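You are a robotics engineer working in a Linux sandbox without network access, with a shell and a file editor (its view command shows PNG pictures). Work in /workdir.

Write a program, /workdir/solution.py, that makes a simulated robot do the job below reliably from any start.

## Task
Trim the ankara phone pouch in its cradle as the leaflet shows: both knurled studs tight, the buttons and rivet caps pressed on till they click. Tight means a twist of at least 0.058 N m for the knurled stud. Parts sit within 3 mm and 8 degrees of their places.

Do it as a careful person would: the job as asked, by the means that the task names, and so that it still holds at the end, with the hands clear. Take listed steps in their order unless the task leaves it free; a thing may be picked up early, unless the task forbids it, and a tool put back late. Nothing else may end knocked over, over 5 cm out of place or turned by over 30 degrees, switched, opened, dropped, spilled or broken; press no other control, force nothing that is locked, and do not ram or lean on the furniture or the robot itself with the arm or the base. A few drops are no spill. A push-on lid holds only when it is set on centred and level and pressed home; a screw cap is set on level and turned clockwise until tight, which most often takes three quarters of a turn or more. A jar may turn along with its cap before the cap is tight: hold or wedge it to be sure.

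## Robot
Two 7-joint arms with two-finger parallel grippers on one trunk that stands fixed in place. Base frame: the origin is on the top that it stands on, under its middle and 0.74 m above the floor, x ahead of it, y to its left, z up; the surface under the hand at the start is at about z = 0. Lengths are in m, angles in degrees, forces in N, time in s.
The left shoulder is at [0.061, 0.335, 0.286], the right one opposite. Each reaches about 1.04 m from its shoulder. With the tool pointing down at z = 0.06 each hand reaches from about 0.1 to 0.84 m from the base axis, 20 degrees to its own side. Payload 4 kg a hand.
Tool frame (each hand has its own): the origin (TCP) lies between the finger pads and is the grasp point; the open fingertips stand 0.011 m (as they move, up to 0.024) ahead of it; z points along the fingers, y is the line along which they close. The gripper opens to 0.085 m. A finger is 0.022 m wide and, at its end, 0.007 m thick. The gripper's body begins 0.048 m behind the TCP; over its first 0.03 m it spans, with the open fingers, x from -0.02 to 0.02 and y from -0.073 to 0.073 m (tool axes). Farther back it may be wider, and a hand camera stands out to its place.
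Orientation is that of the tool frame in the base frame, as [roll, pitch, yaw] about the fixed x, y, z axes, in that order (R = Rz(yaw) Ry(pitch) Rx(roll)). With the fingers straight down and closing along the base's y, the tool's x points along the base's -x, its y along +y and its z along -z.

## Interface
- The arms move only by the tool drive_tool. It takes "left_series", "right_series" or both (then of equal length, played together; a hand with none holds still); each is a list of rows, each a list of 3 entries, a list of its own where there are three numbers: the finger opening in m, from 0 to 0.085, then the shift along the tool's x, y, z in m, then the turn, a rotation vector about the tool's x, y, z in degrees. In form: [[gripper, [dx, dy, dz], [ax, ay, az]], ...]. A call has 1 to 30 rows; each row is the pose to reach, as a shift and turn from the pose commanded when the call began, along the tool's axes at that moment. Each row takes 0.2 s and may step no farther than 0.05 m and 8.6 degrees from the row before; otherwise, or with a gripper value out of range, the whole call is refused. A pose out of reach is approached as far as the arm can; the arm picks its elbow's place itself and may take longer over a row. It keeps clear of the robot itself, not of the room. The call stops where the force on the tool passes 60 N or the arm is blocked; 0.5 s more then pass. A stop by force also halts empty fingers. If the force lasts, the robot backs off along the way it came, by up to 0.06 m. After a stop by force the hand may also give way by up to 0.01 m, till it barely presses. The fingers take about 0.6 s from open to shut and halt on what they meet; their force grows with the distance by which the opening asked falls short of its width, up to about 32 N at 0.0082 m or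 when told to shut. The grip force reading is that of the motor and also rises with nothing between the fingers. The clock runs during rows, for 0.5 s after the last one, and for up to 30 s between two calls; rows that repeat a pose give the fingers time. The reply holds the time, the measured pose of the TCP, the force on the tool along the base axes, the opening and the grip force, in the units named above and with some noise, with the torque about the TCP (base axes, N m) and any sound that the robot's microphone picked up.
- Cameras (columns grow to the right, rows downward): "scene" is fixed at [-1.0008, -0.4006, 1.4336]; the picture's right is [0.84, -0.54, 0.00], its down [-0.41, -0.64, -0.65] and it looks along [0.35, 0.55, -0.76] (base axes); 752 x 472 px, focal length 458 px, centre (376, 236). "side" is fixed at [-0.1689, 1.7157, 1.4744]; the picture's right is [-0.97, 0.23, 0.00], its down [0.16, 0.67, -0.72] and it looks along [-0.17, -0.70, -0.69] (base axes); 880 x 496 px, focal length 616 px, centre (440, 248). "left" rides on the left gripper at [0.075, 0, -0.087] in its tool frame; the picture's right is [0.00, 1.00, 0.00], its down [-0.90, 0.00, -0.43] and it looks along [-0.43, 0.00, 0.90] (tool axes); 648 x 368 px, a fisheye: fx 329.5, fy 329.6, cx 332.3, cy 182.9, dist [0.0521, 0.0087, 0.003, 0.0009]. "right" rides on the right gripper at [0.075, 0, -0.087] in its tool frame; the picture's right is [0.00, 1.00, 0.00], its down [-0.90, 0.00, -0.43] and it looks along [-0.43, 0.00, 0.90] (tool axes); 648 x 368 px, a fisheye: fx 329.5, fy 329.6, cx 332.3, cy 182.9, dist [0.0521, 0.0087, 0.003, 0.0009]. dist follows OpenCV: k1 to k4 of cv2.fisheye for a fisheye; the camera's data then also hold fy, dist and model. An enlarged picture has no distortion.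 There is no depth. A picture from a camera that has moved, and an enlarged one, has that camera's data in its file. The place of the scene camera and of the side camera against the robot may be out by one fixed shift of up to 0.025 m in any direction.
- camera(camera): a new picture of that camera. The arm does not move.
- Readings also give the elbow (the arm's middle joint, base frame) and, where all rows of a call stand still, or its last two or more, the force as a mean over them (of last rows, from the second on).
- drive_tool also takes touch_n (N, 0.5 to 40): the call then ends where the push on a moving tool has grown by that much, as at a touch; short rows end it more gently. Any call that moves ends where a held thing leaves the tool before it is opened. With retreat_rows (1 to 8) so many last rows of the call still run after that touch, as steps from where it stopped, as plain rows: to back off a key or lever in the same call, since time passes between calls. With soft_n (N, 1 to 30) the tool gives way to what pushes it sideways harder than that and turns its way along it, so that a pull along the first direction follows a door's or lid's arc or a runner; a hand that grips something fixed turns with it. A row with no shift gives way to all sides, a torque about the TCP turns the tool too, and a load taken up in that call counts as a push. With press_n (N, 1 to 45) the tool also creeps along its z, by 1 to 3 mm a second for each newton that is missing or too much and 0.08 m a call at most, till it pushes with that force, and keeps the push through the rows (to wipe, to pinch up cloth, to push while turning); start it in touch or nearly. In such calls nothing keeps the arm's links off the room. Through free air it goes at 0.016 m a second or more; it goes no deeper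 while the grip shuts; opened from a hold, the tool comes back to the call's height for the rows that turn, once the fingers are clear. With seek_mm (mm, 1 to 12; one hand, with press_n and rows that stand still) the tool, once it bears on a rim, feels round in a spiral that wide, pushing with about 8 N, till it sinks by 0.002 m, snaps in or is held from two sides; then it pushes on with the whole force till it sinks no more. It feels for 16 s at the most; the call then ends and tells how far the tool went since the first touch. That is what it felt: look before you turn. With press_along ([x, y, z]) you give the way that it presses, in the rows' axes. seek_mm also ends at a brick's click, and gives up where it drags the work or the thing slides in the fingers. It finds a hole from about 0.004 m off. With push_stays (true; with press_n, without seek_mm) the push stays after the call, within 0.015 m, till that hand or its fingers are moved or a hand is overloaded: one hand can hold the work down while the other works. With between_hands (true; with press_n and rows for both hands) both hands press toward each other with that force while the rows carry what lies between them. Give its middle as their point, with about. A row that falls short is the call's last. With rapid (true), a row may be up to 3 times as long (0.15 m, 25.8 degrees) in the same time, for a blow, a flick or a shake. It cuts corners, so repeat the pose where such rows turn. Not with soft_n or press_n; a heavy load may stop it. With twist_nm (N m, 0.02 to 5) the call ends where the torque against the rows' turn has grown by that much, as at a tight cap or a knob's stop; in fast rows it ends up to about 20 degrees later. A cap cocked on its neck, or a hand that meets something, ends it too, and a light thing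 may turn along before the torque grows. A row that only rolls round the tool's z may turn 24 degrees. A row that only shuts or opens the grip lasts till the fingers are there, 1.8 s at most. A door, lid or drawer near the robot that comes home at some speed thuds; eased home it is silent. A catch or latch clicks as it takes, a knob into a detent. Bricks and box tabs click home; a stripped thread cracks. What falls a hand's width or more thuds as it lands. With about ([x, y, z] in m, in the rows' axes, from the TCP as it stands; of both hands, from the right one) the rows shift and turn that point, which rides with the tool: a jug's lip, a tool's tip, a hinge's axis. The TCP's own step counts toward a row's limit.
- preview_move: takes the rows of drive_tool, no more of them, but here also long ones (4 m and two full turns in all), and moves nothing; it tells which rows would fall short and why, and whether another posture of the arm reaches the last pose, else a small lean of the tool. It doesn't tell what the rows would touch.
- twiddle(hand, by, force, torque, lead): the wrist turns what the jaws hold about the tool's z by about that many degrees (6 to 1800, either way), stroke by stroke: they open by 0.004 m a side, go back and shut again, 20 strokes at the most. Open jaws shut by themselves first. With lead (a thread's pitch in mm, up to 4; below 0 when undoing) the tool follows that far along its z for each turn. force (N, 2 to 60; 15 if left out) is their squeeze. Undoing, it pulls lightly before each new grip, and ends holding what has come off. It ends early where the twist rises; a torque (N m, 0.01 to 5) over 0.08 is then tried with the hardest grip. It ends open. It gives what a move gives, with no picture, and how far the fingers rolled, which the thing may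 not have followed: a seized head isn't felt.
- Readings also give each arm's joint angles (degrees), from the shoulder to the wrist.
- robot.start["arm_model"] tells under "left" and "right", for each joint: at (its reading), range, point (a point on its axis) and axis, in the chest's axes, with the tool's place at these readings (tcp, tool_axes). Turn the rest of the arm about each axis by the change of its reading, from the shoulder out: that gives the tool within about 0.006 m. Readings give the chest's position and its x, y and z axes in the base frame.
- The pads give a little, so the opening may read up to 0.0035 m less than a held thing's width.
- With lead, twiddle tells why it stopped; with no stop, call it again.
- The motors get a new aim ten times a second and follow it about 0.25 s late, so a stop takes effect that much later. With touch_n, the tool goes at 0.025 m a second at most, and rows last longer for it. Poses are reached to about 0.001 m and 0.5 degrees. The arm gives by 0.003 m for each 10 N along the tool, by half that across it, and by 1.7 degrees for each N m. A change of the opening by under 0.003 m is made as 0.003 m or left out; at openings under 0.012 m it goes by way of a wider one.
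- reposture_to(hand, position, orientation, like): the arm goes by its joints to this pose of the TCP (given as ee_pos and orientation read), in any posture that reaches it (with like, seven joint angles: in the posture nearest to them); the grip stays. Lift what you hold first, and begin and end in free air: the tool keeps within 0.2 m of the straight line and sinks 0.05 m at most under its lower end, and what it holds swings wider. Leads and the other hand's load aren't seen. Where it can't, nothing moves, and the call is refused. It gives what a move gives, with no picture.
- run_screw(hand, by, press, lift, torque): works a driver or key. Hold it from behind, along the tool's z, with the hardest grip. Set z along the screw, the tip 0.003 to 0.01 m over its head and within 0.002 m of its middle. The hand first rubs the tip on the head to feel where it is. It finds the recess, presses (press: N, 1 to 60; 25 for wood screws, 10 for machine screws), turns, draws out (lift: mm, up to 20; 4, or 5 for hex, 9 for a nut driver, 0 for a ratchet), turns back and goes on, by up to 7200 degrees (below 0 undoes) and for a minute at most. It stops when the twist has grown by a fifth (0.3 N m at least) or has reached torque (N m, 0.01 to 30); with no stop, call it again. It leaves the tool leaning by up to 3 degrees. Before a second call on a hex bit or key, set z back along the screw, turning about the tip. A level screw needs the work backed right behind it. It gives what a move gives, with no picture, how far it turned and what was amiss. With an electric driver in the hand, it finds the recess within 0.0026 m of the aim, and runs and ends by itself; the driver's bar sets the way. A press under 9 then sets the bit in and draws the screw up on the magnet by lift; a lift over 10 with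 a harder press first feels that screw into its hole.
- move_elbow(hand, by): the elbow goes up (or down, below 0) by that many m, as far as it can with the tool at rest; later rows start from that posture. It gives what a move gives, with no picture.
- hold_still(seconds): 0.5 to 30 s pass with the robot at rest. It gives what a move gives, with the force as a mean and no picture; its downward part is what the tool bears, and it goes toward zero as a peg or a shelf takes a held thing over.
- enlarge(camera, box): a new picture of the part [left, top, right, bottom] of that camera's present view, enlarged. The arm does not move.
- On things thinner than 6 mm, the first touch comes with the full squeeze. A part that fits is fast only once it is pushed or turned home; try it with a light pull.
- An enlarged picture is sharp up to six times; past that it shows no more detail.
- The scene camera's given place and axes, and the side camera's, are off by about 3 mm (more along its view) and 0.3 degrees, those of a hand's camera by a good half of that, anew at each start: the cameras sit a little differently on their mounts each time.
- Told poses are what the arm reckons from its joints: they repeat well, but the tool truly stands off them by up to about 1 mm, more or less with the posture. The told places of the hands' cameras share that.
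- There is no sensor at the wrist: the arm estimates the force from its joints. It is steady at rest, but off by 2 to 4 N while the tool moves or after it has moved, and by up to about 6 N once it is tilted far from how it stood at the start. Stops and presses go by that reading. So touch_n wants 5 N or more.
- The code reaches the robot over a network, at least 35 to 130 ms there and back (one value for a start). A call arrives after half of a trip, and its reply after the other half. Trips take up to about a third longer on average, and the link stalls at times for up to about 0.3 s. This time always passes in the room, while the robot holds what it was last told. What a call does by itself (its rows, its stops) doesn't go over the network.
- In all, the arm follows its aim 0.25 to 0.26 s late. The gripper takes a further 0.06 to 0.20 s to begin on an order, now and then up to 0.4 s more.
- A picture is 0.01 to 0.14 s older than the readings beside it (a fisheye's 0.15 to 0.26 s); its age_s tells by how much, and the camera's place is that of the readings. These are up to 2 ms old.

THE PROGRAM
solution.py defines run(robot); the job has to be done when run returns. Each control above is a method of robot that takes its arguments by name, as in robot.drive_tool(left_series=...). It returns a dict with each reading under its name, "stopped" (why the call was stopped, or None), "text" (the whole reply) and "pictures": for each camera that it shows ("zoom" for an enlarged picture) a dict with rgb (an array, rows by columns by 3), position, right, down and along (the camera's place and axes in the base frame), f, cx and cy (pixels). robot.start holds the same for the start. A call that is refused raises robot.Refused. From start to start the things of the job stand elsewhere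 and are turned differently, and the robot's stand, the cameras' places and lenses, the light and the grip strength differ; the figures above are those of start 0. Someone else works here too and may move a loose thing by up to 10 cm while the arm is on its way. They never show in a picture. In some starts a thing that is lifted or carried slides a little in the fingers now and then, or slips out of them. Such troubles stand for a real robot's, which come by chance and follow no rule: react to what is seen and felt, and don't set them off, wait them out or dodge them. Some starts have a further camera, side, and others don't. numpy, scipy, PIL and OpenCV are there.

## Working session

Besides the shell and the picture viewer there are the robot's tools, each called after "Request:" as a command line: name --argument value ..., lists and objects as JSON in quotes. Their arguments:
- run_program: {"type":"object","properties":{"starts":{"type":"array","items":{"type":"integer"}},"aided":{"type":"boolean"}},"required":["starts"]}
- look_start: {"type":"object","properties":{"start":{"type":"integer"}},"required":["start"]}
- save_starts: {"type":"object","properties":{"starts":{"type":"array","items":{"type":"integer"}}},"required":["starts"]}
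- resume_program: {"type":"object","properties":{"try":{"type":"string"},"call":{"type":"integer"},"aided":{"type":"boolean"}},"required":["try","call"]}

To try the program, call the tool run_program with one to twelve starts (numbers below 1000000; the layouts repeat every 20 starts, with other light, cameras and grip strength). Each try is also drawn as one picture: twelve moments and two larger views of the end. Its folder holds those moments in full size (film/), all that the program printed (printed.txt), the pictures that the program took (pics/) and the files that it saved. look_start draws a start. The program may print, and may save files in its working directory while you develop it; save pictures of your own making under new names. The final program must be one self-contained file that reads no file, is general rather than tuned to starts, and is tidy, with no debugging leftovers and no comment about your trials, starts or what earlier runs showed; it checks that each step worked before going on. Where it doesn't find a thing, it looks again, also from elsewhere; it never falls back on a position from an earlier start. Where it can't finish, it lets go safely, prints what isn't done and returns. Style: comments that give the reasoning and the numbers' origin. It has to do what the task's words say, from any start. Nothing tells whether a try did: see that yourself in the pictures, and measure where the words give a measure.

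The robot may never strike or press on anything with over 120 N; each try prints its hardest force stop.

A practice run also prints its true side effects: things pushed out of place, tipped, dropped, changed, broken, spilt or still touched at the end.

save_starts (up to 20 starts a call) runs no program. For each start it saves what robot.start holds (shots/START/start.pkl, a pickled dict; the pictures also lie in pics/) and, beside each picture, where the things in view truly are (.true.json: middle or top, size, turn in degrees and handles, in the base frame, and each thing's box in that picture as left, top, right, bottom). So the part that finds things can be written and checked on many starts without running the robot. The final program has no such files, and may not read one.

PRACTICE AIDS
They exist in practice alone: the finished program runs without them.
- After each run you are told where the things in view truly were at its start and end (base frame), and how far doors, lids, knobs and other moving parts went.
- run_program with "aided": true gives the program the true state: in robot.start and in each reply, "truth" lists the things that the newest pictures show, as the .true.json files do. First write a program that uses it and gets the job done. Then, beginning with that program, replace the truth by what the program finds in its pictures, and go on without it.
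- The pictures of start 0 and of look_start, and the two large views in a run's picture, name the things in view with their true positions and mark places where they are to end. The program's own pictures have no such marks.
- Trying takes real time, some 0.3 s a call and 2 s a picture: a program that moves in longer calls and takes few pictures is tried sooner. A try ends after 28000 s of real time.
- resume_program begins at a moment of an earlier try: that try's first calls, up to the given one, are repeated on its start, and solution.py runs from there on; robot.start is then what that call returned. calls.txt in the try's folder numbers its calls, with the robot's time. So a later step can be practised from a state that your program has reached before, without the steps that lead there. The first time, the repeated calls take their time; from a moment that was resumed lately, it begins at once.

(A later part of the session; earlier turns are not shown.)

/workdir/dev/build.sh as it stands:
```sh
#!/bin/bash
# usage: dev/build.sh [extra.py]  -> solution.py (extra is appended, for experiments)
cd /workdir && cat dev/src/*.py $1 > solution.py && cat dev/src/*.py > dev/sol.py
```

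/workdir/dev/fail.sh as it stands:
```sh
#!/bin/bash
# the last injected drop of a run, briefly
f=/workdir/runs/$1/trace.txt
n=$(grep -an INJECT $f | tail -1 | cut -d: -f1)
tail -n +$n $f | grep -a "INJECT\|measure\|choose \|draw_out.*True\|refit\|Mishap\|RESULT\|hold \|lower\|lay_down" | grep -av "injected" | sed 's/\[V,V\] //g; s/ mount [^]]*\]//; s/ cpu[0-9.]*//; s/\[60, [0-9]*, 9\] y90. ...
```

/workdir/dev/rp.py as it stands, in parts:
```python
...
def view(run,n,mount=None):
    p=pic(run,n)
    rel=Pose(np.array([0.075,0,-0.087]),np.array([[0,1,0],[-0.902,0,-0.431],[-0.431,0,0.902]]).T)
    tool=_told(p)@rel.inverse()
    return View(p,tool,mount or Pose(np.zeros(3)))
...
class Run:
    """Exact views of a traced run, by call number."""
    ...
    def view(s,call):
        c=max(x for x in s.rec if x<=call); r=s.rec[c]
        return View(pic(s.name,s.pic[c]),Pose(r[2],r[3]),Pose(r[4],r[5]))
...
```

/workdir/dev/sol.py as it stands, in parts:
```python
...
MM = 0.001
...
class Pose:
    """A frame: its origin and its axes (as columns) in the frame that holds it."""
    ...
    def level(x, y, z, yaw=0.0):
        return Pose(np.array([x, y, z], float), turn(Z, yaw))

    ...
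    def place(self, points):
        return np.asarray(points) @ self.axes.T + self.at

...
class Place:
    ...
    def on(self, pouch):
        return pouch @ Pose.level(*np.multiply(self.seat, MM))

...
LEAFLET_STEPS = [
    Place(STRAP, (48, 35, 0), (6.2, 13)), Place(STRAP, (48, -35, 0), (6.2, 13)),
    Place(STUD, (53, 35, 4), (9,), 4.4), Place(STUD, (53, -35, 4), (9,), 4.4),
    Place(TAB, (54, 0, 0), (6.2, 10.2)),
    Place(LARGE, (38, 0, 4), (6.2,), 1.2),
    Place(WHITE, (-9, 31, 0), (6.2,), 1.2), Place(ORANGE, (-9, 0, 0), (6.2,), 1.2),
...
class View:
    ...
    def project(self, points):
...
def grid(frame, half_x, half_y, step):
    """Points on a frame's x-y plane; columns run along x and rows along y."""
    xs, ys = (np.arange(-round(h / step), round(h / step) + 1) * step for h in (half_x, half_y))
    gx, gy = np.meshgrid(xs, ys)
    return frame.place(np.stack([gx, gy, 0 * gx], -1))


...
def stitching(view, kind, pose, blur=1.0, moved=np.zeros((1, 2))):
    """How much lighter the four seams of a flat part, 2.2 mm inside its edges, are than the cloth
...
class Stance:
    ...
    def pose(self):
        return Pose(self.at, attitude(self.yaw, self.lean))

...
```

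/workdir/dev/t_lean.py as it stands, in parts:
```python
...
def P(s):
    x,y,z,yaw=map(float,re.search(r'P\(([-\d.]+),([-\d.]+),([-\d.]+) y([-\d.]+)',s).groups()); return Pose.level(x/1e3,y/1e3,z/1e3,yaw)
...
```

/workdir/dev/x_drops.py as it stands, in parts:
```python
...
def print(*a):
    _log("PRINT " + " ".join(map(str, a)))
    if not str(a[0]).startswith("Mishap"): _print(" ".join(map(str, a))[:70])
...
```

Request:
run_program --starts '[23,26,29,31]' --aided true

```text
start 23: the program ran to its end; ended at 790 s after 557 calls; force stops 0; side effects: none; picture: runs/027_start23/film.png
truly, at the start (base frame, m): dotted pocket band middle [0.377, 0.34, 0.019], turned -90.0 degrees; yellow closing tab middle [0.287, -0.041, 0.019], turned -90.0 degrees; strap loop middle [0.362, -0.024, 0.019], turned -90.0 degrees; strap loop middle [0.362, -0.119, 0.019], turned -90.0 degrees; knurled stud middle [0.227, 0.093, 0.015], turned 78.0 degrees; knurled stud middle [0.47, -0.208, 0.006], turned -110.0 degrees; rivet cap middle [0.407, 0.415, 0.021], turned -90.0 degrees; rivet cap middle [0.352, 0.415, 0.021], turned -90.0 degrees; large button middle [0.287, -0.115, 0.023], turned -90.0 degrees; green covered button middle [0.272, 0.36, 0.022], turned -90.0 degrees; orange covered button middle [0.272, 0.415, 0.022], turned -90.0 degrees; white covered button middle [0.272, 0.305, 0.022], turned -90.0 degrees; stiffened phone pouch middle [0.302, 0.15, 0.025], turned -90.0 degrees; pouch work board middle [0.342, 0.15, 0.01], turned -90.0 degrees; pouch leaflet middle [0.602, 0.142, 0.133], turned -94.0 degrees; folded green pouch middle [0.26, 0.75, 0.009], turned -86.0 degrees
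truly, at the end (base frame, m): dotted pocket band middle [0.302, 0.208, 0.034], turned -92.0 degrees; yellow closing tab middle [0.287, -0.041, 0.019], turned -90.0 degrees; strap loop middle [0.362, -0.024, 0.019], turned -90.0 degrees; strap loop middle [0.362, -0.119, 0.019], turned -90.0 degrees; knurled stud middle [0.227, 0.093, 0.015], turned 78.0 degrees; knurled stud middle [0.47, -0.208, 0.006], turned -110.0 degrees; rivet cap middle [0.407, 0.415, 0.021], turned -90.0 degrees; rivet cap middle [0.352, 0.415, 0.021], turned -90.0 degrees; large button middle [0.287, -0.115, 0.023], turned -90.0 degrees; green covered button middle [0.271, 0.158, 0.032], turned -91.0 degrees; orange covered button middle [0.302, 0.158, 0.032], turned -92.0 degrees; white covered button middle [0.333, 0.158, 0.032], turned -90.0 degrees; folded green pouch middle [0.26, 0.75, 0.009], turned -86.0 degrees; folded orange pouch middle [0.16, 0.715, 0.009], turned -96.0 degrees; coiled strap middle [0.06, 0.731, 0.009], turned 90.0 degrees; pink mailer right lid wing middle [0.283, 0.943, 0.002], turned to 0.0 degrees (shut 90.0, open 0.0)
truly, parts that move: pink mailer right lid wing turns from 90 (shut) to 0 (open) degrees: 0 at the start, 0 to 0 on the way, 0 at the end

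start 26: the program ran to its end; ended at 851 s after 565 calls; force stops 0; side effects: none; picture: runs/027_start26/film.png
truly, at the start (base frame, m): dotted pocket band middle [0.377, 0.34, 0.019], turned -90.0 degrees; yellow closing tab middle [0.287, -0.041, 0.019], turned -90.0 degrees; strap loop middle [0.362, -0.024, 0.019], turned -90.0 degrees; strap loop middle [0.362, -0.119, 0.019], turned -90.0 degrees; knurled stud middle [0.412, 0.039, 0.015], turned 61.0 degrees; knurled stud middle [0.579, -0.099, 0.006], turned -29.0 degrees; rivet cap middle [0.407, 0.415, 0.021], turned -90.0 degrees; rivet cap middle [0.352, 0.415, 0.021], turned -90.0 degrees; large button middle [0.287, -0.115, 0.023], turned -90.0 degrees; green covered button middle [0.272, 0.36, 0.022], turned -90.0 degrees; orange covered button middle [0.272, 0.415, 0.022], turned -90.0 degrees; white covered button middle [0.272, 0.305, 0.022], turned -90.0 degrees; stiffened phone pouch middle [0.302, 0.15, 0.025], turned -90.0 degrees; pouch work board middle [0.342, 0.15, 0.01], turned -90.0 degrees; pouch leaflet middle [0.624, 0.192, 0.133], turned -92.0 degrees; folded green pouch middle [0.26, 0.75, 0.009], turned -86.0 degrees
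truly, at the end (base frame, m): dotted pocket band middle [0.333, 0.267, 0.017], turned -91.0 degrees; yellow closing tab middle [0.287, -0.042, 0.019], turned -90.0 degrees; strap loop middle [0.362, -0.025, 0.019], turned -90.0 degrees; strap loop middle [0.362, -0.12, 0.019], turned -90.0 degrees; knurled stud middle [0.412, 0.039, 0.015], turned 61.0 degrees; knurled stud middle [0.579, -0.099, 0.006], turned -29.0 degrees; rivet cap middle [0.406, 0.415, 0.021], turned -90.0 degrees; rivet cap middle [0.351, 0.414, 0.021], turned -90.0 degrees; large button middle [0.287, -0.116, 0.023], turned -90.0 degrees; green covered button middle [0.272, 0.158, 0.032], turned -161.0 degrees; orange covered button middle [0.303, 0.158, 0.032], turned -91.0 degrees; white covered button middle [0.334, 0.158, 0.032], turned -90.0 degrees; folded green pouch middle [0.26, 0.75, 0.009], turned -86.0 degrees; folded orange pouch middle [0.16, 0.715, 0.009], turned -96.0 degrees; coiled strap middle [0.06, 0.731, 0.009], turned 90.0 degrees; pink mailer right lid wing middle [0.283, 0.943, 0.002], turned to 0.0 degrees (shut 90.0, open 0.0)
truly, parts that move: pink mailer right lid wing turns from 90 (shut) to 0 (open) degrees: 0 at the start, 0 to 0 on the way, 0 at the end
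failed pocket0

start 29: the program ran to its end; ended at 793 s after 546 calls; force stops 0; side effects: none; picture: runs/027_start29/film.png
truly, at the start (base frame, m): dotted pocket band middle [0.377, 0.44, 0.019], turned -90.0 degrees; yellow closing tab middle [0.287, 0.059, 0.019], turned -90.0 degrees; strap loop middle [0.362, 0.076, 0.019], turned -90.0 degrees; strap loop middle [0.362, -0.019, 0.019], turned -90.0 degrees; knurled stud middle [0.321, -0.12, 0.006], turned -83.0 degrees; knurled stud middle [0.234, -0.017, 0.015], turned 10.0 degrees; rivet cap middle [0.407, 0.515, 0.021], turned -90.0 degrees; rivet cap middle [0.352, 0.515, 0.021], turned -90.0 degrees; large button middle [0.287, -0.015, 0.023], turned -90.0 degrees; green covered button middle [0.272, 0.46, 0.022], turned -90.0 degrees; orange covered button middle [0.272, 0.515, 0.022], turned -90.0 degrees; white covered button middle [0.272, 0.405, 0.022], turned -90.0 degrees; pouch leaflet middle [0.605, 0.296, 0.133], turned -92.0 degrees; stiffened phone pouch middle [0.302, 0.25, 0.025], turned -90.0 degrees; pouch work board middle [0.342, 0.25, 0.01], turned -90.0 degrees
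truly, at the end (base frame, m): dotted pocket band middle [0.333, 0.369, 0.017], turned -91.0 degrees; yellow closing tab middle [0.287, 0.059, 0.019], turned -90.0 degrees; strap loop middle [0.362, 0.076, 0.019], turned -90.0 degrees; strap loop middle [0.362, -0.019, 0.019], turned -90.0 degrees; knurled stud middle [0.321, -0.12, 0.006], turned -83.0 degrees; knurled stud middle [0.234, -0.017, 0.015], turned 10.0 degrees; rivet cap middle [0.407, 0.515, 0.021], turned -90.0 degrees; rivet cap middle [0.352, 0.515, 0.021], turned -90.0 degrees; large button middle [0.287, -0.015, 0.023], turned -90.0 degrees; green covered button middle [0.272, 0.261, 0.032], turned -90.0 degrees; orange covered button middle [0.303, 0.261, 0.032], turned -90.0 degrees; white covered button middle [0.334, 0.261, 0.032], turned -91.0 degrees; folded green pouch middle [0.26, 0.85, 0.009], turned -86.0 degrees; folded orange pouch middle [0.16, 0.815, 0.009], turned -96.0 degrees
failed pocket0

start 31: the program ran to its end; ended at 952 s after 662 calls; force stops 0; side effects: none; picture: runs/027_start31/film.png
truly, at the start (base frame, m): dotted pocket band middle [0.327, 0.34, 0.019], turned -90.0 degrees; yellow closing tab middle [0.237, -0.041, 0.019], turned -90.0 degrees; strap loop middle [0.312, -0.024, 0.019], turned -90.0 degrees; strap loop middle [0.312, -0.119, 0.019], turned -90.0 degrees; knurled stud middle [0.445, 0.025, 0.006], turned -28.0 degrees; knurled stud middle [0.11, -0.017, 0.006], turned -147.0 degrees; rivet cap middle [0.357, 0.415, 0.021], turned -90.0 degrees; rivet cap middle [0.302, 0.415, 0.021], turned -90.0 degrees; large button middle [0.237, -0.115, 0.023], turned -90.0 degrees; green covered button middle [0.222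, 0.36, 0.022], turned -90.0 degrees; orange covered button middle [0.222, 0.415, 0.022], turned -90.0 degrees; white covered button middle [0.222, 0.305, 0.022], turned -90.0 degrees; pouch leaflet middle [0.565, 0.15, 0.133], turned -90.0 degrees; stiffened phone pouch middle [0.252, 0.15, 0.025], turned -90.0 degrees; pouch work board middle [0.292, 0.15, 0.01], turned -90.0 degrees
truly, at the end (base frame, m): dotted pocket band middle [0.252, 0.208, 0.029], turned -90.0 degrees; yellow closing tab middle [0.237, -0.041, 0.019], turned -90.0 degrees; strap loop middle [0.312, -0.024, 0.019], turned -90.0 degrees; strap loop middle [0.312, -0.119, 0.019], turned -90.0 degrees; knurled stud middle [0.445, 0.025, 0.006], turned -28.0 degrees; knurled stud middle [0.11, -0.017, 0.006], turned -147.0 degrees; rivet cap middle [0.357, 0.415, 0.021], turned -90.0 degrees; rivet cap middle [0.302, 0.415, 0.021], turned -90.0 degrees; large button middle [0.237, -0.115, 0.023], turned -90.0 degrees; green covered button middle [0.222, 0.159, 0.032], turned -90.0 degrees; orange covered button middle [0.253, 0.159, 0.032], turned -92.0 degrees; white covered button middle [0.284, 0.159, 0.032], turned -89.0 degrees; folded green pouch middle [0.21, 0.75, 0.009], turned -86.0 degrees; folded orange pouch middle [0.11, 0.715, 0.009], turned -96.0 degrees
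```

```bash
cd /workdir; bash dev/build.sh
for s in 23 26 29 31; do echo "$s: $(grep -a RESULT runs/027_start$s/trace.txt | awk '{printf "%s:%s/%s@%s ", $4,$5,$7,$11}')"; done; dev/fail.sh 027_start23 12 165; echo; dev/fail.sh 027_start26 14 165; echo; dev/fail.sh 027_start29 8 165
```

```text
23: pocket0:again/1@189 pocket0:again/1@271 pocket0:again/2@341 pocket0:ok/2@469 
26: pocket0:FAILED/6@202 
29: pocket0:FAILED/6@182 
31: pocket0:again/2@189 pocket0:again/1@316 pocket0:again/1@379 pocket0:again/1@443 pocket0:ok/1@535 
 469 666 INJECT pocket at S(301.1,209.1,76.7 y-180 l0)
 469 666 RESULT pocket0 again attempts 2 time 190 from 341
 515 723 measure pocket [301.8, 206.9, 29.2] -> P(302.3,213.9,39.6 y95.6 t58.8) TRUE [302, 208, 34] y-92.0 t7 q=0.24,0.14
 516 723 choose plans1638 -> Plan(37.3 left S(302.4,215.6,50.9 y-182 l0) S(414.8,149.9,72.2 y-185 l0) a0 BENCH)
 518 733 refit L pocket P(302.3,213.9,39.6 y95.6 t58.8) 0.0045 -> None TRUE [302, 208, 34] y-92.0 t7 q=0.20
 518 733 PRINT Mishap: the pocket band is no longer where it was
 556 786 RESULT pocket0 ok attempts 2 time 120 from 469

 202 266 INJECT pocket at S(333.4,264.0,90.0 y-180 l0)
 248 324 measure pocket [303.0, 208.2, 28.9] -> None TRUE [333, 263, 20] y-89.0 t22
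 253 329 measure pocket [330.1, 260.9, 21.0] -> P(330.8,259.8,16.5 y91.0 t27.5) TRUE [333, 263, 20] y-89.0 t22 q=0.18,0.13
 253 329 choose [] -> None
 253 329 choose [] -> None
 253 329 PRINT Mishap: there is no room to grip the pocket band
 297 391 measure pocket [303.0, 208.5, 29.2] -> None TRUE [333, 263, 20] y-89.0 t22
 302 396 measure pocket [329.8, 260.6, 21.0] -> P(333.6,259.7,17.9 y90.3 t24.1) TRUE [333, 263, 20] y-89.0 t22 q=0.13,0.09
 304 406 choose plans84 -> Plan(4.0 right S(333.6,260.5,50.1 y-135 l0) S(363.8,278.2,36.5 y-135 l0) a0 BENCH)
 309 419 draw_out pocket P(333.6,259.7,17.9 y90.3 t24.1) -> True TRUE [334, 264, 18] y-90.0 t17
 315 432 measure pocket [348.7, 269.4, 19.8] -> P(334.0,261.3,16.1 y90.2 t19.6) TRUE [334, 264, 18] y-90.0 t17 q=0.18,0.18
 315 432 choose [] -> None
 315 432 PRINT Mishap: there is no room to grip the pocket band
 354 490 measure pocket [302.8, 207.4, 29.0] -> None TRUE [334, 264, 18] y-90.0 t17

 182 243 INJECT pocket at S(327.4,352.4,90.0 y-180 l-6)
 228 300 measure pocket [303.1, 309.1, 29.3] -> None TRUE [332, 365, 18] y-90.0 t17
 233 306 measure pocket [330.1, 367.9, 21.0] -> P(332.8,365.4,15.1 y89.9 t18.8) TRUE [332, 365, 18] y-90.0 t17 q=0.18,0.11
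 234 306 choose plans35 -> Plan(4.7 left S(332.9,366.0,46.5 y-180 l0) S(332.9,401.0,35.7 y-180 l0) a0 BENCH)
 239 323 draw_out pocket P(332.8,365.4,15.1 y89.9 t18.8) -> True TRUE [332, 366, 18] y-90.0 t17
 244 329 measure pocket [332.9, 383.5, 17.0] -> P(332.7,365.6,14.7 y89.9 t20.6) TRUE [332, 366, 18] y-90.0 t17 q=0.24,0.12
 244 329 choose [] -> None
 244 329 PRINT Mishap: there is no room to grip the pocket band
```

```bash
cd /workdir
cat > dev/t_seam.py <<'EOF'
import sys,re; sys.path.insert(0,'/workdir/dev')
from t_lean import *
def seam(view,kind,pose):
    shifts = grid(pose, 1.6 * MM, 1.6 * MM, 0.2 * MM).reshape(-1, 3)
    moved = view.project(shifts) - view.project(pose.at)
    spin = math.degrees(1.5 * MM / (kind.size.max() - 0.022))
    poses = [pose @ Pose.level(0, 0, rise * MM, yaw) for rise in (-1, 0, 1) for yaw in np.linspace(-spin, spin, 9)]
    return max(stitching(view, kind, pose, 1.0, moved).min(0).max() for pose in poses)
out={}
for run in sorted(os.path.basename(d) for d in glob.glob('/workdir/runs/02[1-7]_start*')):
    R=Run(run)
    for l in R.trace:
        m=re.match(r'\s*(\d+) .* sits  . (pocket|strap|closing)(-?\d+) -> (\w+)',l)
        if not m: continue
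        c=int(m[1]); place=[p for p in LEAFLET_STEPS if p.kind.name.startswith(m[2]) and p.seat[1]==int(m[3])][0]
        pouch=P([x for x in R.trace if ' locate True' in x and int(x.split()[0])<=c][-1])
        out.setdefault((m[2],m[4]),[]).append((seam(R.view(c),place.kind,place.on(pouch)),run[1:3]+'.'+run[9:]+':'+m[1]))
for k,v in sorted(out.items()):
    v.sort(reverse=k[1]=='False'); print(k,len(v),' '.join('%.2f@%s'%x for x in v[:5]),'median %.2f'%v[len(v)//2][0])
EOF
python3 dev/t_seam.py
```

```text
('closing', 'False') 19 0.01@21.24:1130 0.01@21.33:606 0.01@21.33:669 0.01@21.33:519 0.01@22.24:509 median -0.00
('closing', 'True') 24 0.15@26.25:558 0.19@23.42:304 0.20@22.22:513 0.20@24.47:299 0.21@22.28:795 median 0.22
('pocket', 'False') 59 0.05@21.33:1153 0.03@21.30:1575 0.02@21.33:808 0.02@21.30:1505 0.02@27.23:228 median 0.01
('pocket', 'True') 22 0.06@27.23:550 0.23@23.43:499 0.24@23.42:501 0.24@24.46:486 0.25@23.41:488 median 0.26
('strap', 'False') 41 0.03@21.27:190 0.03@21.30:347 0.03@21.24:314 0.02@21.27:106 0.02@26.22:102 median 0.01
('strap', 'True') 49 0.44@26.25:165 0.47@24.46:102 0.47@21.30:682 0.48@21.33:219 0.50@21.24:666 median 0.53
```

```bash
cd /workdir && ls dev/src && wc -l dev/src/*.py
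```

```text
00_head.py
10_parts.py
20_view.py
25_find.py
30_pouch.py
40_hand.py
50_plan.py
60_job.py
   82 dev/src/00_head.py
  120 dev/src/10_parts.py
  108 dev/src/20_view.py
  334 dev/src/25_find.py
  152 dev/src/30_pouch.py
  267 dev/src/40_hand.py
  323 dev/src/50_plan.py
  567 dev/src/60_job.py
 1953 total
```

```bash
cd /workdir && cat dev/src/50_plan.py
```

```text
# ---------------------------------------------------------------------------- planning

@dataclass
class Block:
    """An obstacle: a box that stands on the table under a pose."""
    pose: Pose
    half: tuple
    top: float

    def distance(self, points):
        beyond = np.c_[abs(self.pose.local(points)[:, :2]) - self.half, points[:, 2] - self.top]
        return np.linalg.norm(np.maximum(beyond, 0), axis=1) + np.minimum(beyond.max(1), 0)

    def gap_to(self, point):
        """How far beside the box a point is, seen from above."""
        return self.distance(np.array([[*point[:2], -1.0]]))[0]


def block_of(kind, pose):
    points = Pose.level(*pose.at, pose.yaw).local(pose.place(kind.cloud))
    return Block(Pose.level(*pose.at, pose.yaw), tuple(abs(points[:, :2]).max(0)),
                 pose.at[2] + points[:, 2].max())


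def fixture_blocks(pouch):
    """The board, the pouch, the six blocks of its cradle and its pins."""
    boxes = [(0, 40, 320, 130, 9), (0, 0, 90, 50, 27)]
    boxes += [(x, y, 20, 4.5, 23) for x in (54, -54) for y in (55, -55)]
    boxes += [(x, 0, 4.5, 30, 23) for x in (95, -95)]
    boxes += [(x, y, 2, 2, 27 + h) for x, y, h in PIN_PLACES + [(53, 35, 13), (53, -35, 13)]]
    return [Block(pouch @ Pose.level(x * MM, y * MM, 0), (hx * MM, hy * MM), top * MM)
            for x, y, hx, hy, top in boxes]


def gripper_points(gap):
    """Points on the fingers and on the way that they close, and points on the body, wrist and
    camera, in tool axes."""
    tip, inner = fingertip(gap), gap / 2
    fingers = [(x, side * (inner + out * MM), tip - back * MM)
               for back, outs, half in ((0, (-2, 0, 3.5, 7), 11), (4, (0, 7), 11), (4, (10,), 6),
                                        (10, (0, 7), 11), (10, (13,), 6), (22, (0, 8, 16), 11))
               for out in outs for x in np.linspace(-half, half, 7) * MM for side in (-1, 1)]
    body = [(x, y, z) for x in (-0.02, 0.02) for y, z in ((-0.073, -0.048), (0.073, -0.048),
                                                          (-inner - 0.025, tip - 0.04),
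                                                          (inner + 0.025, tip - 0.04))]
    wrist = [point for z in (-85, -130, -200, -310) for point in circle(50, z, count=8)]
    camera = [(x, y, z) for x, z in ((0.07, -0.072), (0.105, -0.09)) for y in (-0.03, 0.03)]
    return np.array(fingers), np.array(body + wrist + camera)


class Leaflet:
    """The leaflet's easel behind the board: 0.42 m wide, leaning back by 27 degrees."""

    def __init__(self, views, pouch):
        # Its foot is the line beyond the board where white card begins behind red-brown wood.
        step = 3 * MM
        points = grid(Pose.level(pouch.at[0] + 0.24, pouch.at[1], TABLE_Z), 0.065, 0.45, step)
        plans = [view.plan(points) for view in views]
        total = sum((rgb + 6.0) * shown[..., None] for rgb, shown in plans) + [1.3, 1.0, 1.0]
        wood = np.clip(np.log(total[..., 0] / total[..., 1]), 0, 0.4).astype(np.float32)
        best = -np.inf
        for yaw in range(-12, 13):
            x, y, _ = np.moveaxis(grid(Pose.level(0, 0, 0, -yaw), 0.06, 0.24, step), -1, 0)
            card = (abs(x - 0.006) < 0.006) & (abs(y) < 0.21)
            beside = (abs(x) < 0.012) & (abs(y) < 0.235) & ~card
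            score = cv2.filter2D(wood, -1, beside / beside.sum() - card / card.sum(),
                                 borderType=cv2.BORDER_REPLICATE)
            if score.max() > best:
                best = score.max()
                self.foot = Pose(points[np.unravel_index(score.argmax(), score.shape)], turn(Z, yaw))

    def distance(self, points):
        x, y, z = self.foot.local(points).T
        slope = math.radians(27)
        return np.max([z * math.sin(slope) - x * math.cos(slope), abs(y) - 0.215, z - 0.27], axis=0)


def clearance(stance, gap, blocks, leaflet):
    """The least room that the gripper has from things, in m (below 0: it hits)."""
    fingers, body = (stance.pose.place(points) for points in gripper_points(gap))
    room = min(leaflet.distance(fingers).min(), leaflet.distance(body).min() - 8 * MM,
               body[:, 2].min() - 0.015)
    for block in blocks:
        if block.top > fingers[:, 2].min() and block.gap_to(stance.at) < 0.09:
            room = min(room, block.distance(fingers).min())
        if block.top > body[:, 2].min() - 0.01:
            # The body's points are few, so each stands for all within 30 mm round it.
            over = body[block.distance(body * [1, 1, 0] - Z) < 0.03, 2]
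            room = min(room, over.min(initial=1.0) - block.top - 3 * MM)
    return room


MARGIN = 4 * MM                    # between each open finger and the part


def on_stand(kind, pose):
    return abs(underside(kind, pose) - STAND_Z) < 0.1 * MM


def grip_line(kind, pose, crosswise):
    """The yaw at which the fingers close on a part rightly, and its period.

    Straps are held across, the tab by its ends and the band across: only so do the fingers
    find room between the parts that are on the pouch by then.  A round part that lies aslant is
    held across its axis, so that leaning the hand rights it.  Crosswise to all that, a part can
    only be laid aside.
    """
    x, y, _ = pose.axes[:, int((kind is STRAP) == crosswise) if kind.flat else 2]
    if kind.flat or math.hypot(x, y) > 0.2:
        return math.degrees(math.atan2(y, x)) + 90 * (crosswise and not kind.flat), 180
    return pose.yaw, 15


def on_side(kind, pose):
    return not kind.flat and abs(pose.tilt - 90) < 25


def grip_span(kind, pose, yaw):
    """The point of a part that comes midway between the fingers at a yaw, and its width there."""
    points, middle, across = kind.cloud, kind.middle, turn(Z, yaw) @ Y
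    if kind is STRAP:
        # The D-ring reaches 16.5 mm beyond the leather and is wider, so the fingers keep off it.
        points, middle = np.r_[points, [[40.5 * MM, 0, 2 * MM]]], middle - 3 * MM * X
    reach = (pose.place(points) - pose.place(middle)) @ across
    return pose.place(middle) + across * (reach.max() + reach.min()) / 2, float(np.ptp(reach))


def grip_stance(kind, pose, yaw, lean, aside):
    """Where the tool stands to hold a part, by aside off the fingers' middle, and how far the
    fingertips then reach past the part's middle."""
    axes = attitude(yaw, lean)
    middle, width = grip_span(kind, pose, yaw)
    middle = middle + aside * (np.cross(axes[:, 1], -pose.axes[:, 2]) if kind.flat else axes[:, 0])
    # The fingertips go down to the part's underside (a stud's knurl begins 3 mm up), but
    # their lower corner, 11 mm off the middle, stays 1.2 mm over what lies beneath.  Beside a
    # stand it may reach 3 mm under the part, which then still comes onto its pins.
    wished = kind.middle[2] - 2 * MM * (kind is STUD) + abs(axes[:, 1] @ pose.axes[:, 2]) * width / 2
    floor = underside(kind, pose) - 4.2 * MM * on_stand(kind, pose)
    depth = min(wished, (floor + 1.2 * MM + 11 * MM * abs(axes[2, 0]) - middle[2]) / axes[2, 2])
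    return Stance(middle + axes[:, 2] * (depth - fingertip(width)), yaw, lean), depth


def facing(point, yaw, lean, distance):
    """The stance that has a point in the middle of the picture, this far ahead of the TCP."""
    ahead = [0.075 - 0.478 * (distance + 0.087), 0.0, distance]
    return Stance(point - attitude(yaw, lean) @ ahead, yaw, lean)


@dataclass
class Plan:
    cost: float
    hand: Hand
    pick: Stance
    aside: float = 0.0
    drop: Stance = None
    to_seat: bool = False


@dataclass
class Planner:
    """Weighs the ways to take a part from where it lies to its seat, or to a free spot.

    Costs count about one for each mm of room that is missing or each 4 degrees of lean.
    """
    kind: Kind
    pose: Pose
    pouch: Pose
    blocks: list
    leaflet: Leaflet
    failures: list
    crosswise: bool = False

    HOVER = 0.04       # of the fingertips over the board, before a part is laid down

    def __post_init__(self):
        yaw, _ = grip_line(self.kind, self.pose, self.crosswise)
        self.gap = grip_span(self.kind, self.pose, yaw)[1] + 2 * MARGIN

    def both_ways(self):
        """This planner and, where the part allows it, one that grips it crosswise."""
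        allowed = self.kind in (STRAP, TAB) or on_side(self.kind, self.pose)
        return [self] + [replace(self, crosswise=True)] * allowed

    def yaws(self, pose, hand):
        first, step = grip_line(self.kind, pose, self.crosswise)
        yaws = hand.easy_yaw + wrap(first - hand.easy_yaw, step) + step * np.arange(-12, 13)
        return [float(yaw) for yaw in yaws if abs(yaw - hand.easy_yaw) < 150]

    def cost(self, hand, stance, wanted, shut=False):
        if not all(hand.comfortable(s) for s in (stance, stance.shifted(0.07 * Z))):
            return math.inf
        room = clearance(stance, 0.0 if shut else self.gap, self.blocks, self.leaflet)
        short = max(0.0, wanted - room) / MM
        cost = short + 0.3 * short ** 2 + 14 * (room < 0.3 * MM)
        # What went wrong once is apt to do so again, also with the other hand or its other side.
        for other, failed in self.failures:
            cost += 3 * (hand is other and stance.near(failed, 0.015, 20))
            cost += 4 * (norm((stance.at - failed.at)[:2]) < 6 * MM
                         and abs(wrap(stance.yaw - failed.yaw, 180)) < 20)
        return cost + ((stance.yaw - hand.easy_yaw) / 130) ** 4

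    def picks(self, hand, lean, aside):
        kind, pose = self.kind, self.pose
        for yaw in self.yaws(pose, hand):
            stance, depth = grip_stance(kind, pose, yaw, lean, aside)
            along, across, _ = abs(pose.axes[:, 2] @ stance.pose.axes)
            # On the long side of a flat part even a fingertip's lower corner alone gets a hold,
            # but a dome is squeezed out of a shallow grip.
            if depth + kind.flat * along * 11 * MM > 0.5 * MM:
                shallow = max(0.0, 0.4 * kind.middle[2] - depth) / MM * (1 if kind.flat else 3)
                # A part that slopes from one finger to the other by over 20 degrees may tip up,
                # and the round wire of a D-ring is apt to slip.
                slope = min(across, math.sqrt(abs(1 - across ** 2)))
                unsure = 25 * max(0.0, slope - 0.35) + 13 * (kind is STRAP and self.crosswise)
                cost = self.cost(hand, stance, 5 * MM) + abs(aside) / (3 * MM) + shallow + unsure
                if cost < 50:
                    yield Plan(cost, hand, stance, aside)

    def all_picks(self, hand):
        """Picks at any lean, and off the middle by up to a quarter of a flat part's side."""
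        kind = self.kind
        most = kind.size[int((kind is STRAP) == self.crosswise)] / 4 if kind.flat else 6 * MM
        for lean, share in itertools.product((0, 10, -10, 20, -20, 30, -30, 45), (0, 0.5, -0.5, 1, -1)):
            yield from self.picks(hand, lean, share * most)

    def to_seat(self, hands, place):
        """Plans with room for the fingers at both ends, as upright as the arm can do it."""
        kind, target, plans = self.kind, place.on(self.pouch), []
        rest = max(place.loose, 1.5) * MM * Z
        for lean, hand, aside in itertools.product((0, 6, -6, 12, -12, 18, -18, 25, -25), hands,
                                                   (0.0,) if kind.flat else (0.0, 4 * MM, -4 * MM)):
            leaning = (abs(lean) + 2 * (lean < 0)) / 4
            if plans and leaning > min(plan.cost for plan in plans) + 4:
                break
            ends = {}
            for plan in self.picks(hand, lean, aside):
                held = plan.pick.pose.inverse() @ self.pose
                for yaw in self.yaws(target, hand):
                    axes = attitude(yaw, lean)
                    # Straps and the tab have a right way round.
                    if kind in (STRAP, TAB) and (axes @ held.axes)[:, 0] @ target.axes[:, 0] < 0:
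                        continue
                    drop = Stance(target.at - axes @ held.at, yaw, lean)
                    if yaw not in ends or kind.flat:
                        ends[yaw] = self.cost(hand, drop.shifted(rest), 3 * MM)
                    # A button or cap lies on its stand as it is to sit, so it is better not turned.
                    twist = abs(yaw - plan.pick.yaw)
                    turning = twist / 300 + 4 * (kind.snaps and twist > 8 and on_stand(kind, self.pose))
                    plans.append(replace(plan, drop=drop, to_seat=True,
                                         cost=plan.cost + leaning + ends[yaw] + turning))
        return plans

    def free_spots(self, hand, lean):
        """(cost, stance) over the empty strip of board beyond the pouch, best first."""
        spots = []
        for along in (-0.06, 0.0, 0.06, -0.13, 0.13):
            spot = np.array([*self.pouch.place([along, 0.112, 0.0])[:2], BOARD_Z + 0.012])
            room = min(block.gap_to(spot) for block in self.blocks if block.top > BOARD_Z + MM)
            crowded = max(0.0, 0.02 + norm(self.kind.size) / 2 - room) / (3 * MM)
            crowded += 3 * self.kind.flat * (norm((spot - self.pose.at)[:2]) < 0.03)
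            for yaw in hand.easy_yaw + np.arange(-135, 136, 30):
                stance = Stance(spot - attitude(yaw, lean)[:, 2] * fingertip(self.gap), yaw, lean)
                spots.append((crowded + self.cost(hand, stance, 8 * MM),
                              stance.shifted((self.HOVER - 0.012) * Z)))
        return sorted(spots, key=lambda spot: spot[0])

    def to_free_spot(self, hands):
        """Plans that lay a part down as near upright as a change of lean brings it.  The board
        allows about 85 degrees at a time, so a part that is upside down goes by its side."""
        kind, plans = self.kind, []
        for hand in hands:
            spots = {lean: self.free_spots(hand, lean)[:6:2] for lean in range(-30, 61, 15)}
            for plan, (lean, ends) in itertools.product(self.all_picks(hand), spots.items()):
                held, axes = plan.pick.pose.inverse() @ self.pose, attitude(0.0, lean)
                tilt = Pose(held.at, axes @ held.axes).tilt
                corner = axes[2, 2] * fingertip(self.gap) - 11 * MM * abs(axes[2, 0])
                fall = max(0.0, (held.place(kind.cloud) @ axes[2]).min() - corner)
                cost = (plan.cost + (abs(plan.pick.lean) + abs(lean)) / 30 + fall / (3 * MM)
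                        + tilt / 5 + abs(wrap(tilt, 90)) / 5)
                plans += [replace(plan, cost=cost + more, drop=drop) for more, drop in ends]
        return plans

    def strokes(self, hands):
        """Plans that draw a flat part toward more room, with the shut fingertips on its top."""
        kind, pose, plans = self.kind, self.pose, []
        face = grid(Pose(kind.middle), *(kind.size[:2] / 2 - MM), 2 * MM).reshape(-1, 3)
        middle, points = pose.place(kind.middle), pose.place(face)
        lying = Pose.level(*middle[:2], underside(kind, pose), pose.yaw)
        top = points[np.linalg.norm(points - middle, axis=1) < 0.012, 2].max() + 2 * MM
        start = np.array([*middle[:2], top])

        def overlap(points):
            return sum(np.sum(block.distance(points) < -0.5 * MM) for block in self.blocks)

        def cramped(there):
            tries = itertools.product(replace(self, pose=there).both_ways(), hands, (0, 12))
            return min((plan.cost for planner, hand, lean in tries
                        for plan in planner.picks(hand, lean, 0.0)), default=40)

        for way in (turn(Z, pose.yaw + angle) @ X for angle in range(0, 360, 30)):
            ends = []
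            for far in np.arange(10, 71, 10) * MM:
                if overlap(points + far * way) > overlap(points):
                    break
                there = lying.shifted(far * way)
                propped = bool(overlap(there.place(face)))
                ends.append((cramped(there) + 6 * propped + far / (10 * MM), far))
            cost, far = min(ends, default=(math.inf, 0.0))
            # Down a slope of over 25 degrees the fingertips mostly slide, and the part stays.
            cost += 30 * max(0.0, way @ pose.axes[:, 2] - 0.3)
            if cost >= 20:
                continue
            # The part follows about half of a stroke; over 35 mm the fingertips would run off it.
            end = start + min(2 * far, 35 * MM) * way + (lying.at[2] + kind.size[2] - top) * Z
            for hand, more, lean in itertools.product(hands, range(-135, 136, 45), (0, 12)):
                yaw = hand.easy_yaw + wrap(pose.yaw - hand.easy_yaw, 45) + more
                line = [Stance(tip - attitude(yaw, lean)[:, 2] * fingertip(0.0), yaw, lean)
                        for tip in np.linspace(start, end, 4)]
                room = max(self.cost(hand, stance, 2 * MM, shut=True) for stance in line)
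                plans.append(Plan(cost + room + lean / 4, hand, line[0], drop=line[-1]))
        return [plan for plan in plans if plan.cost < 25]
```

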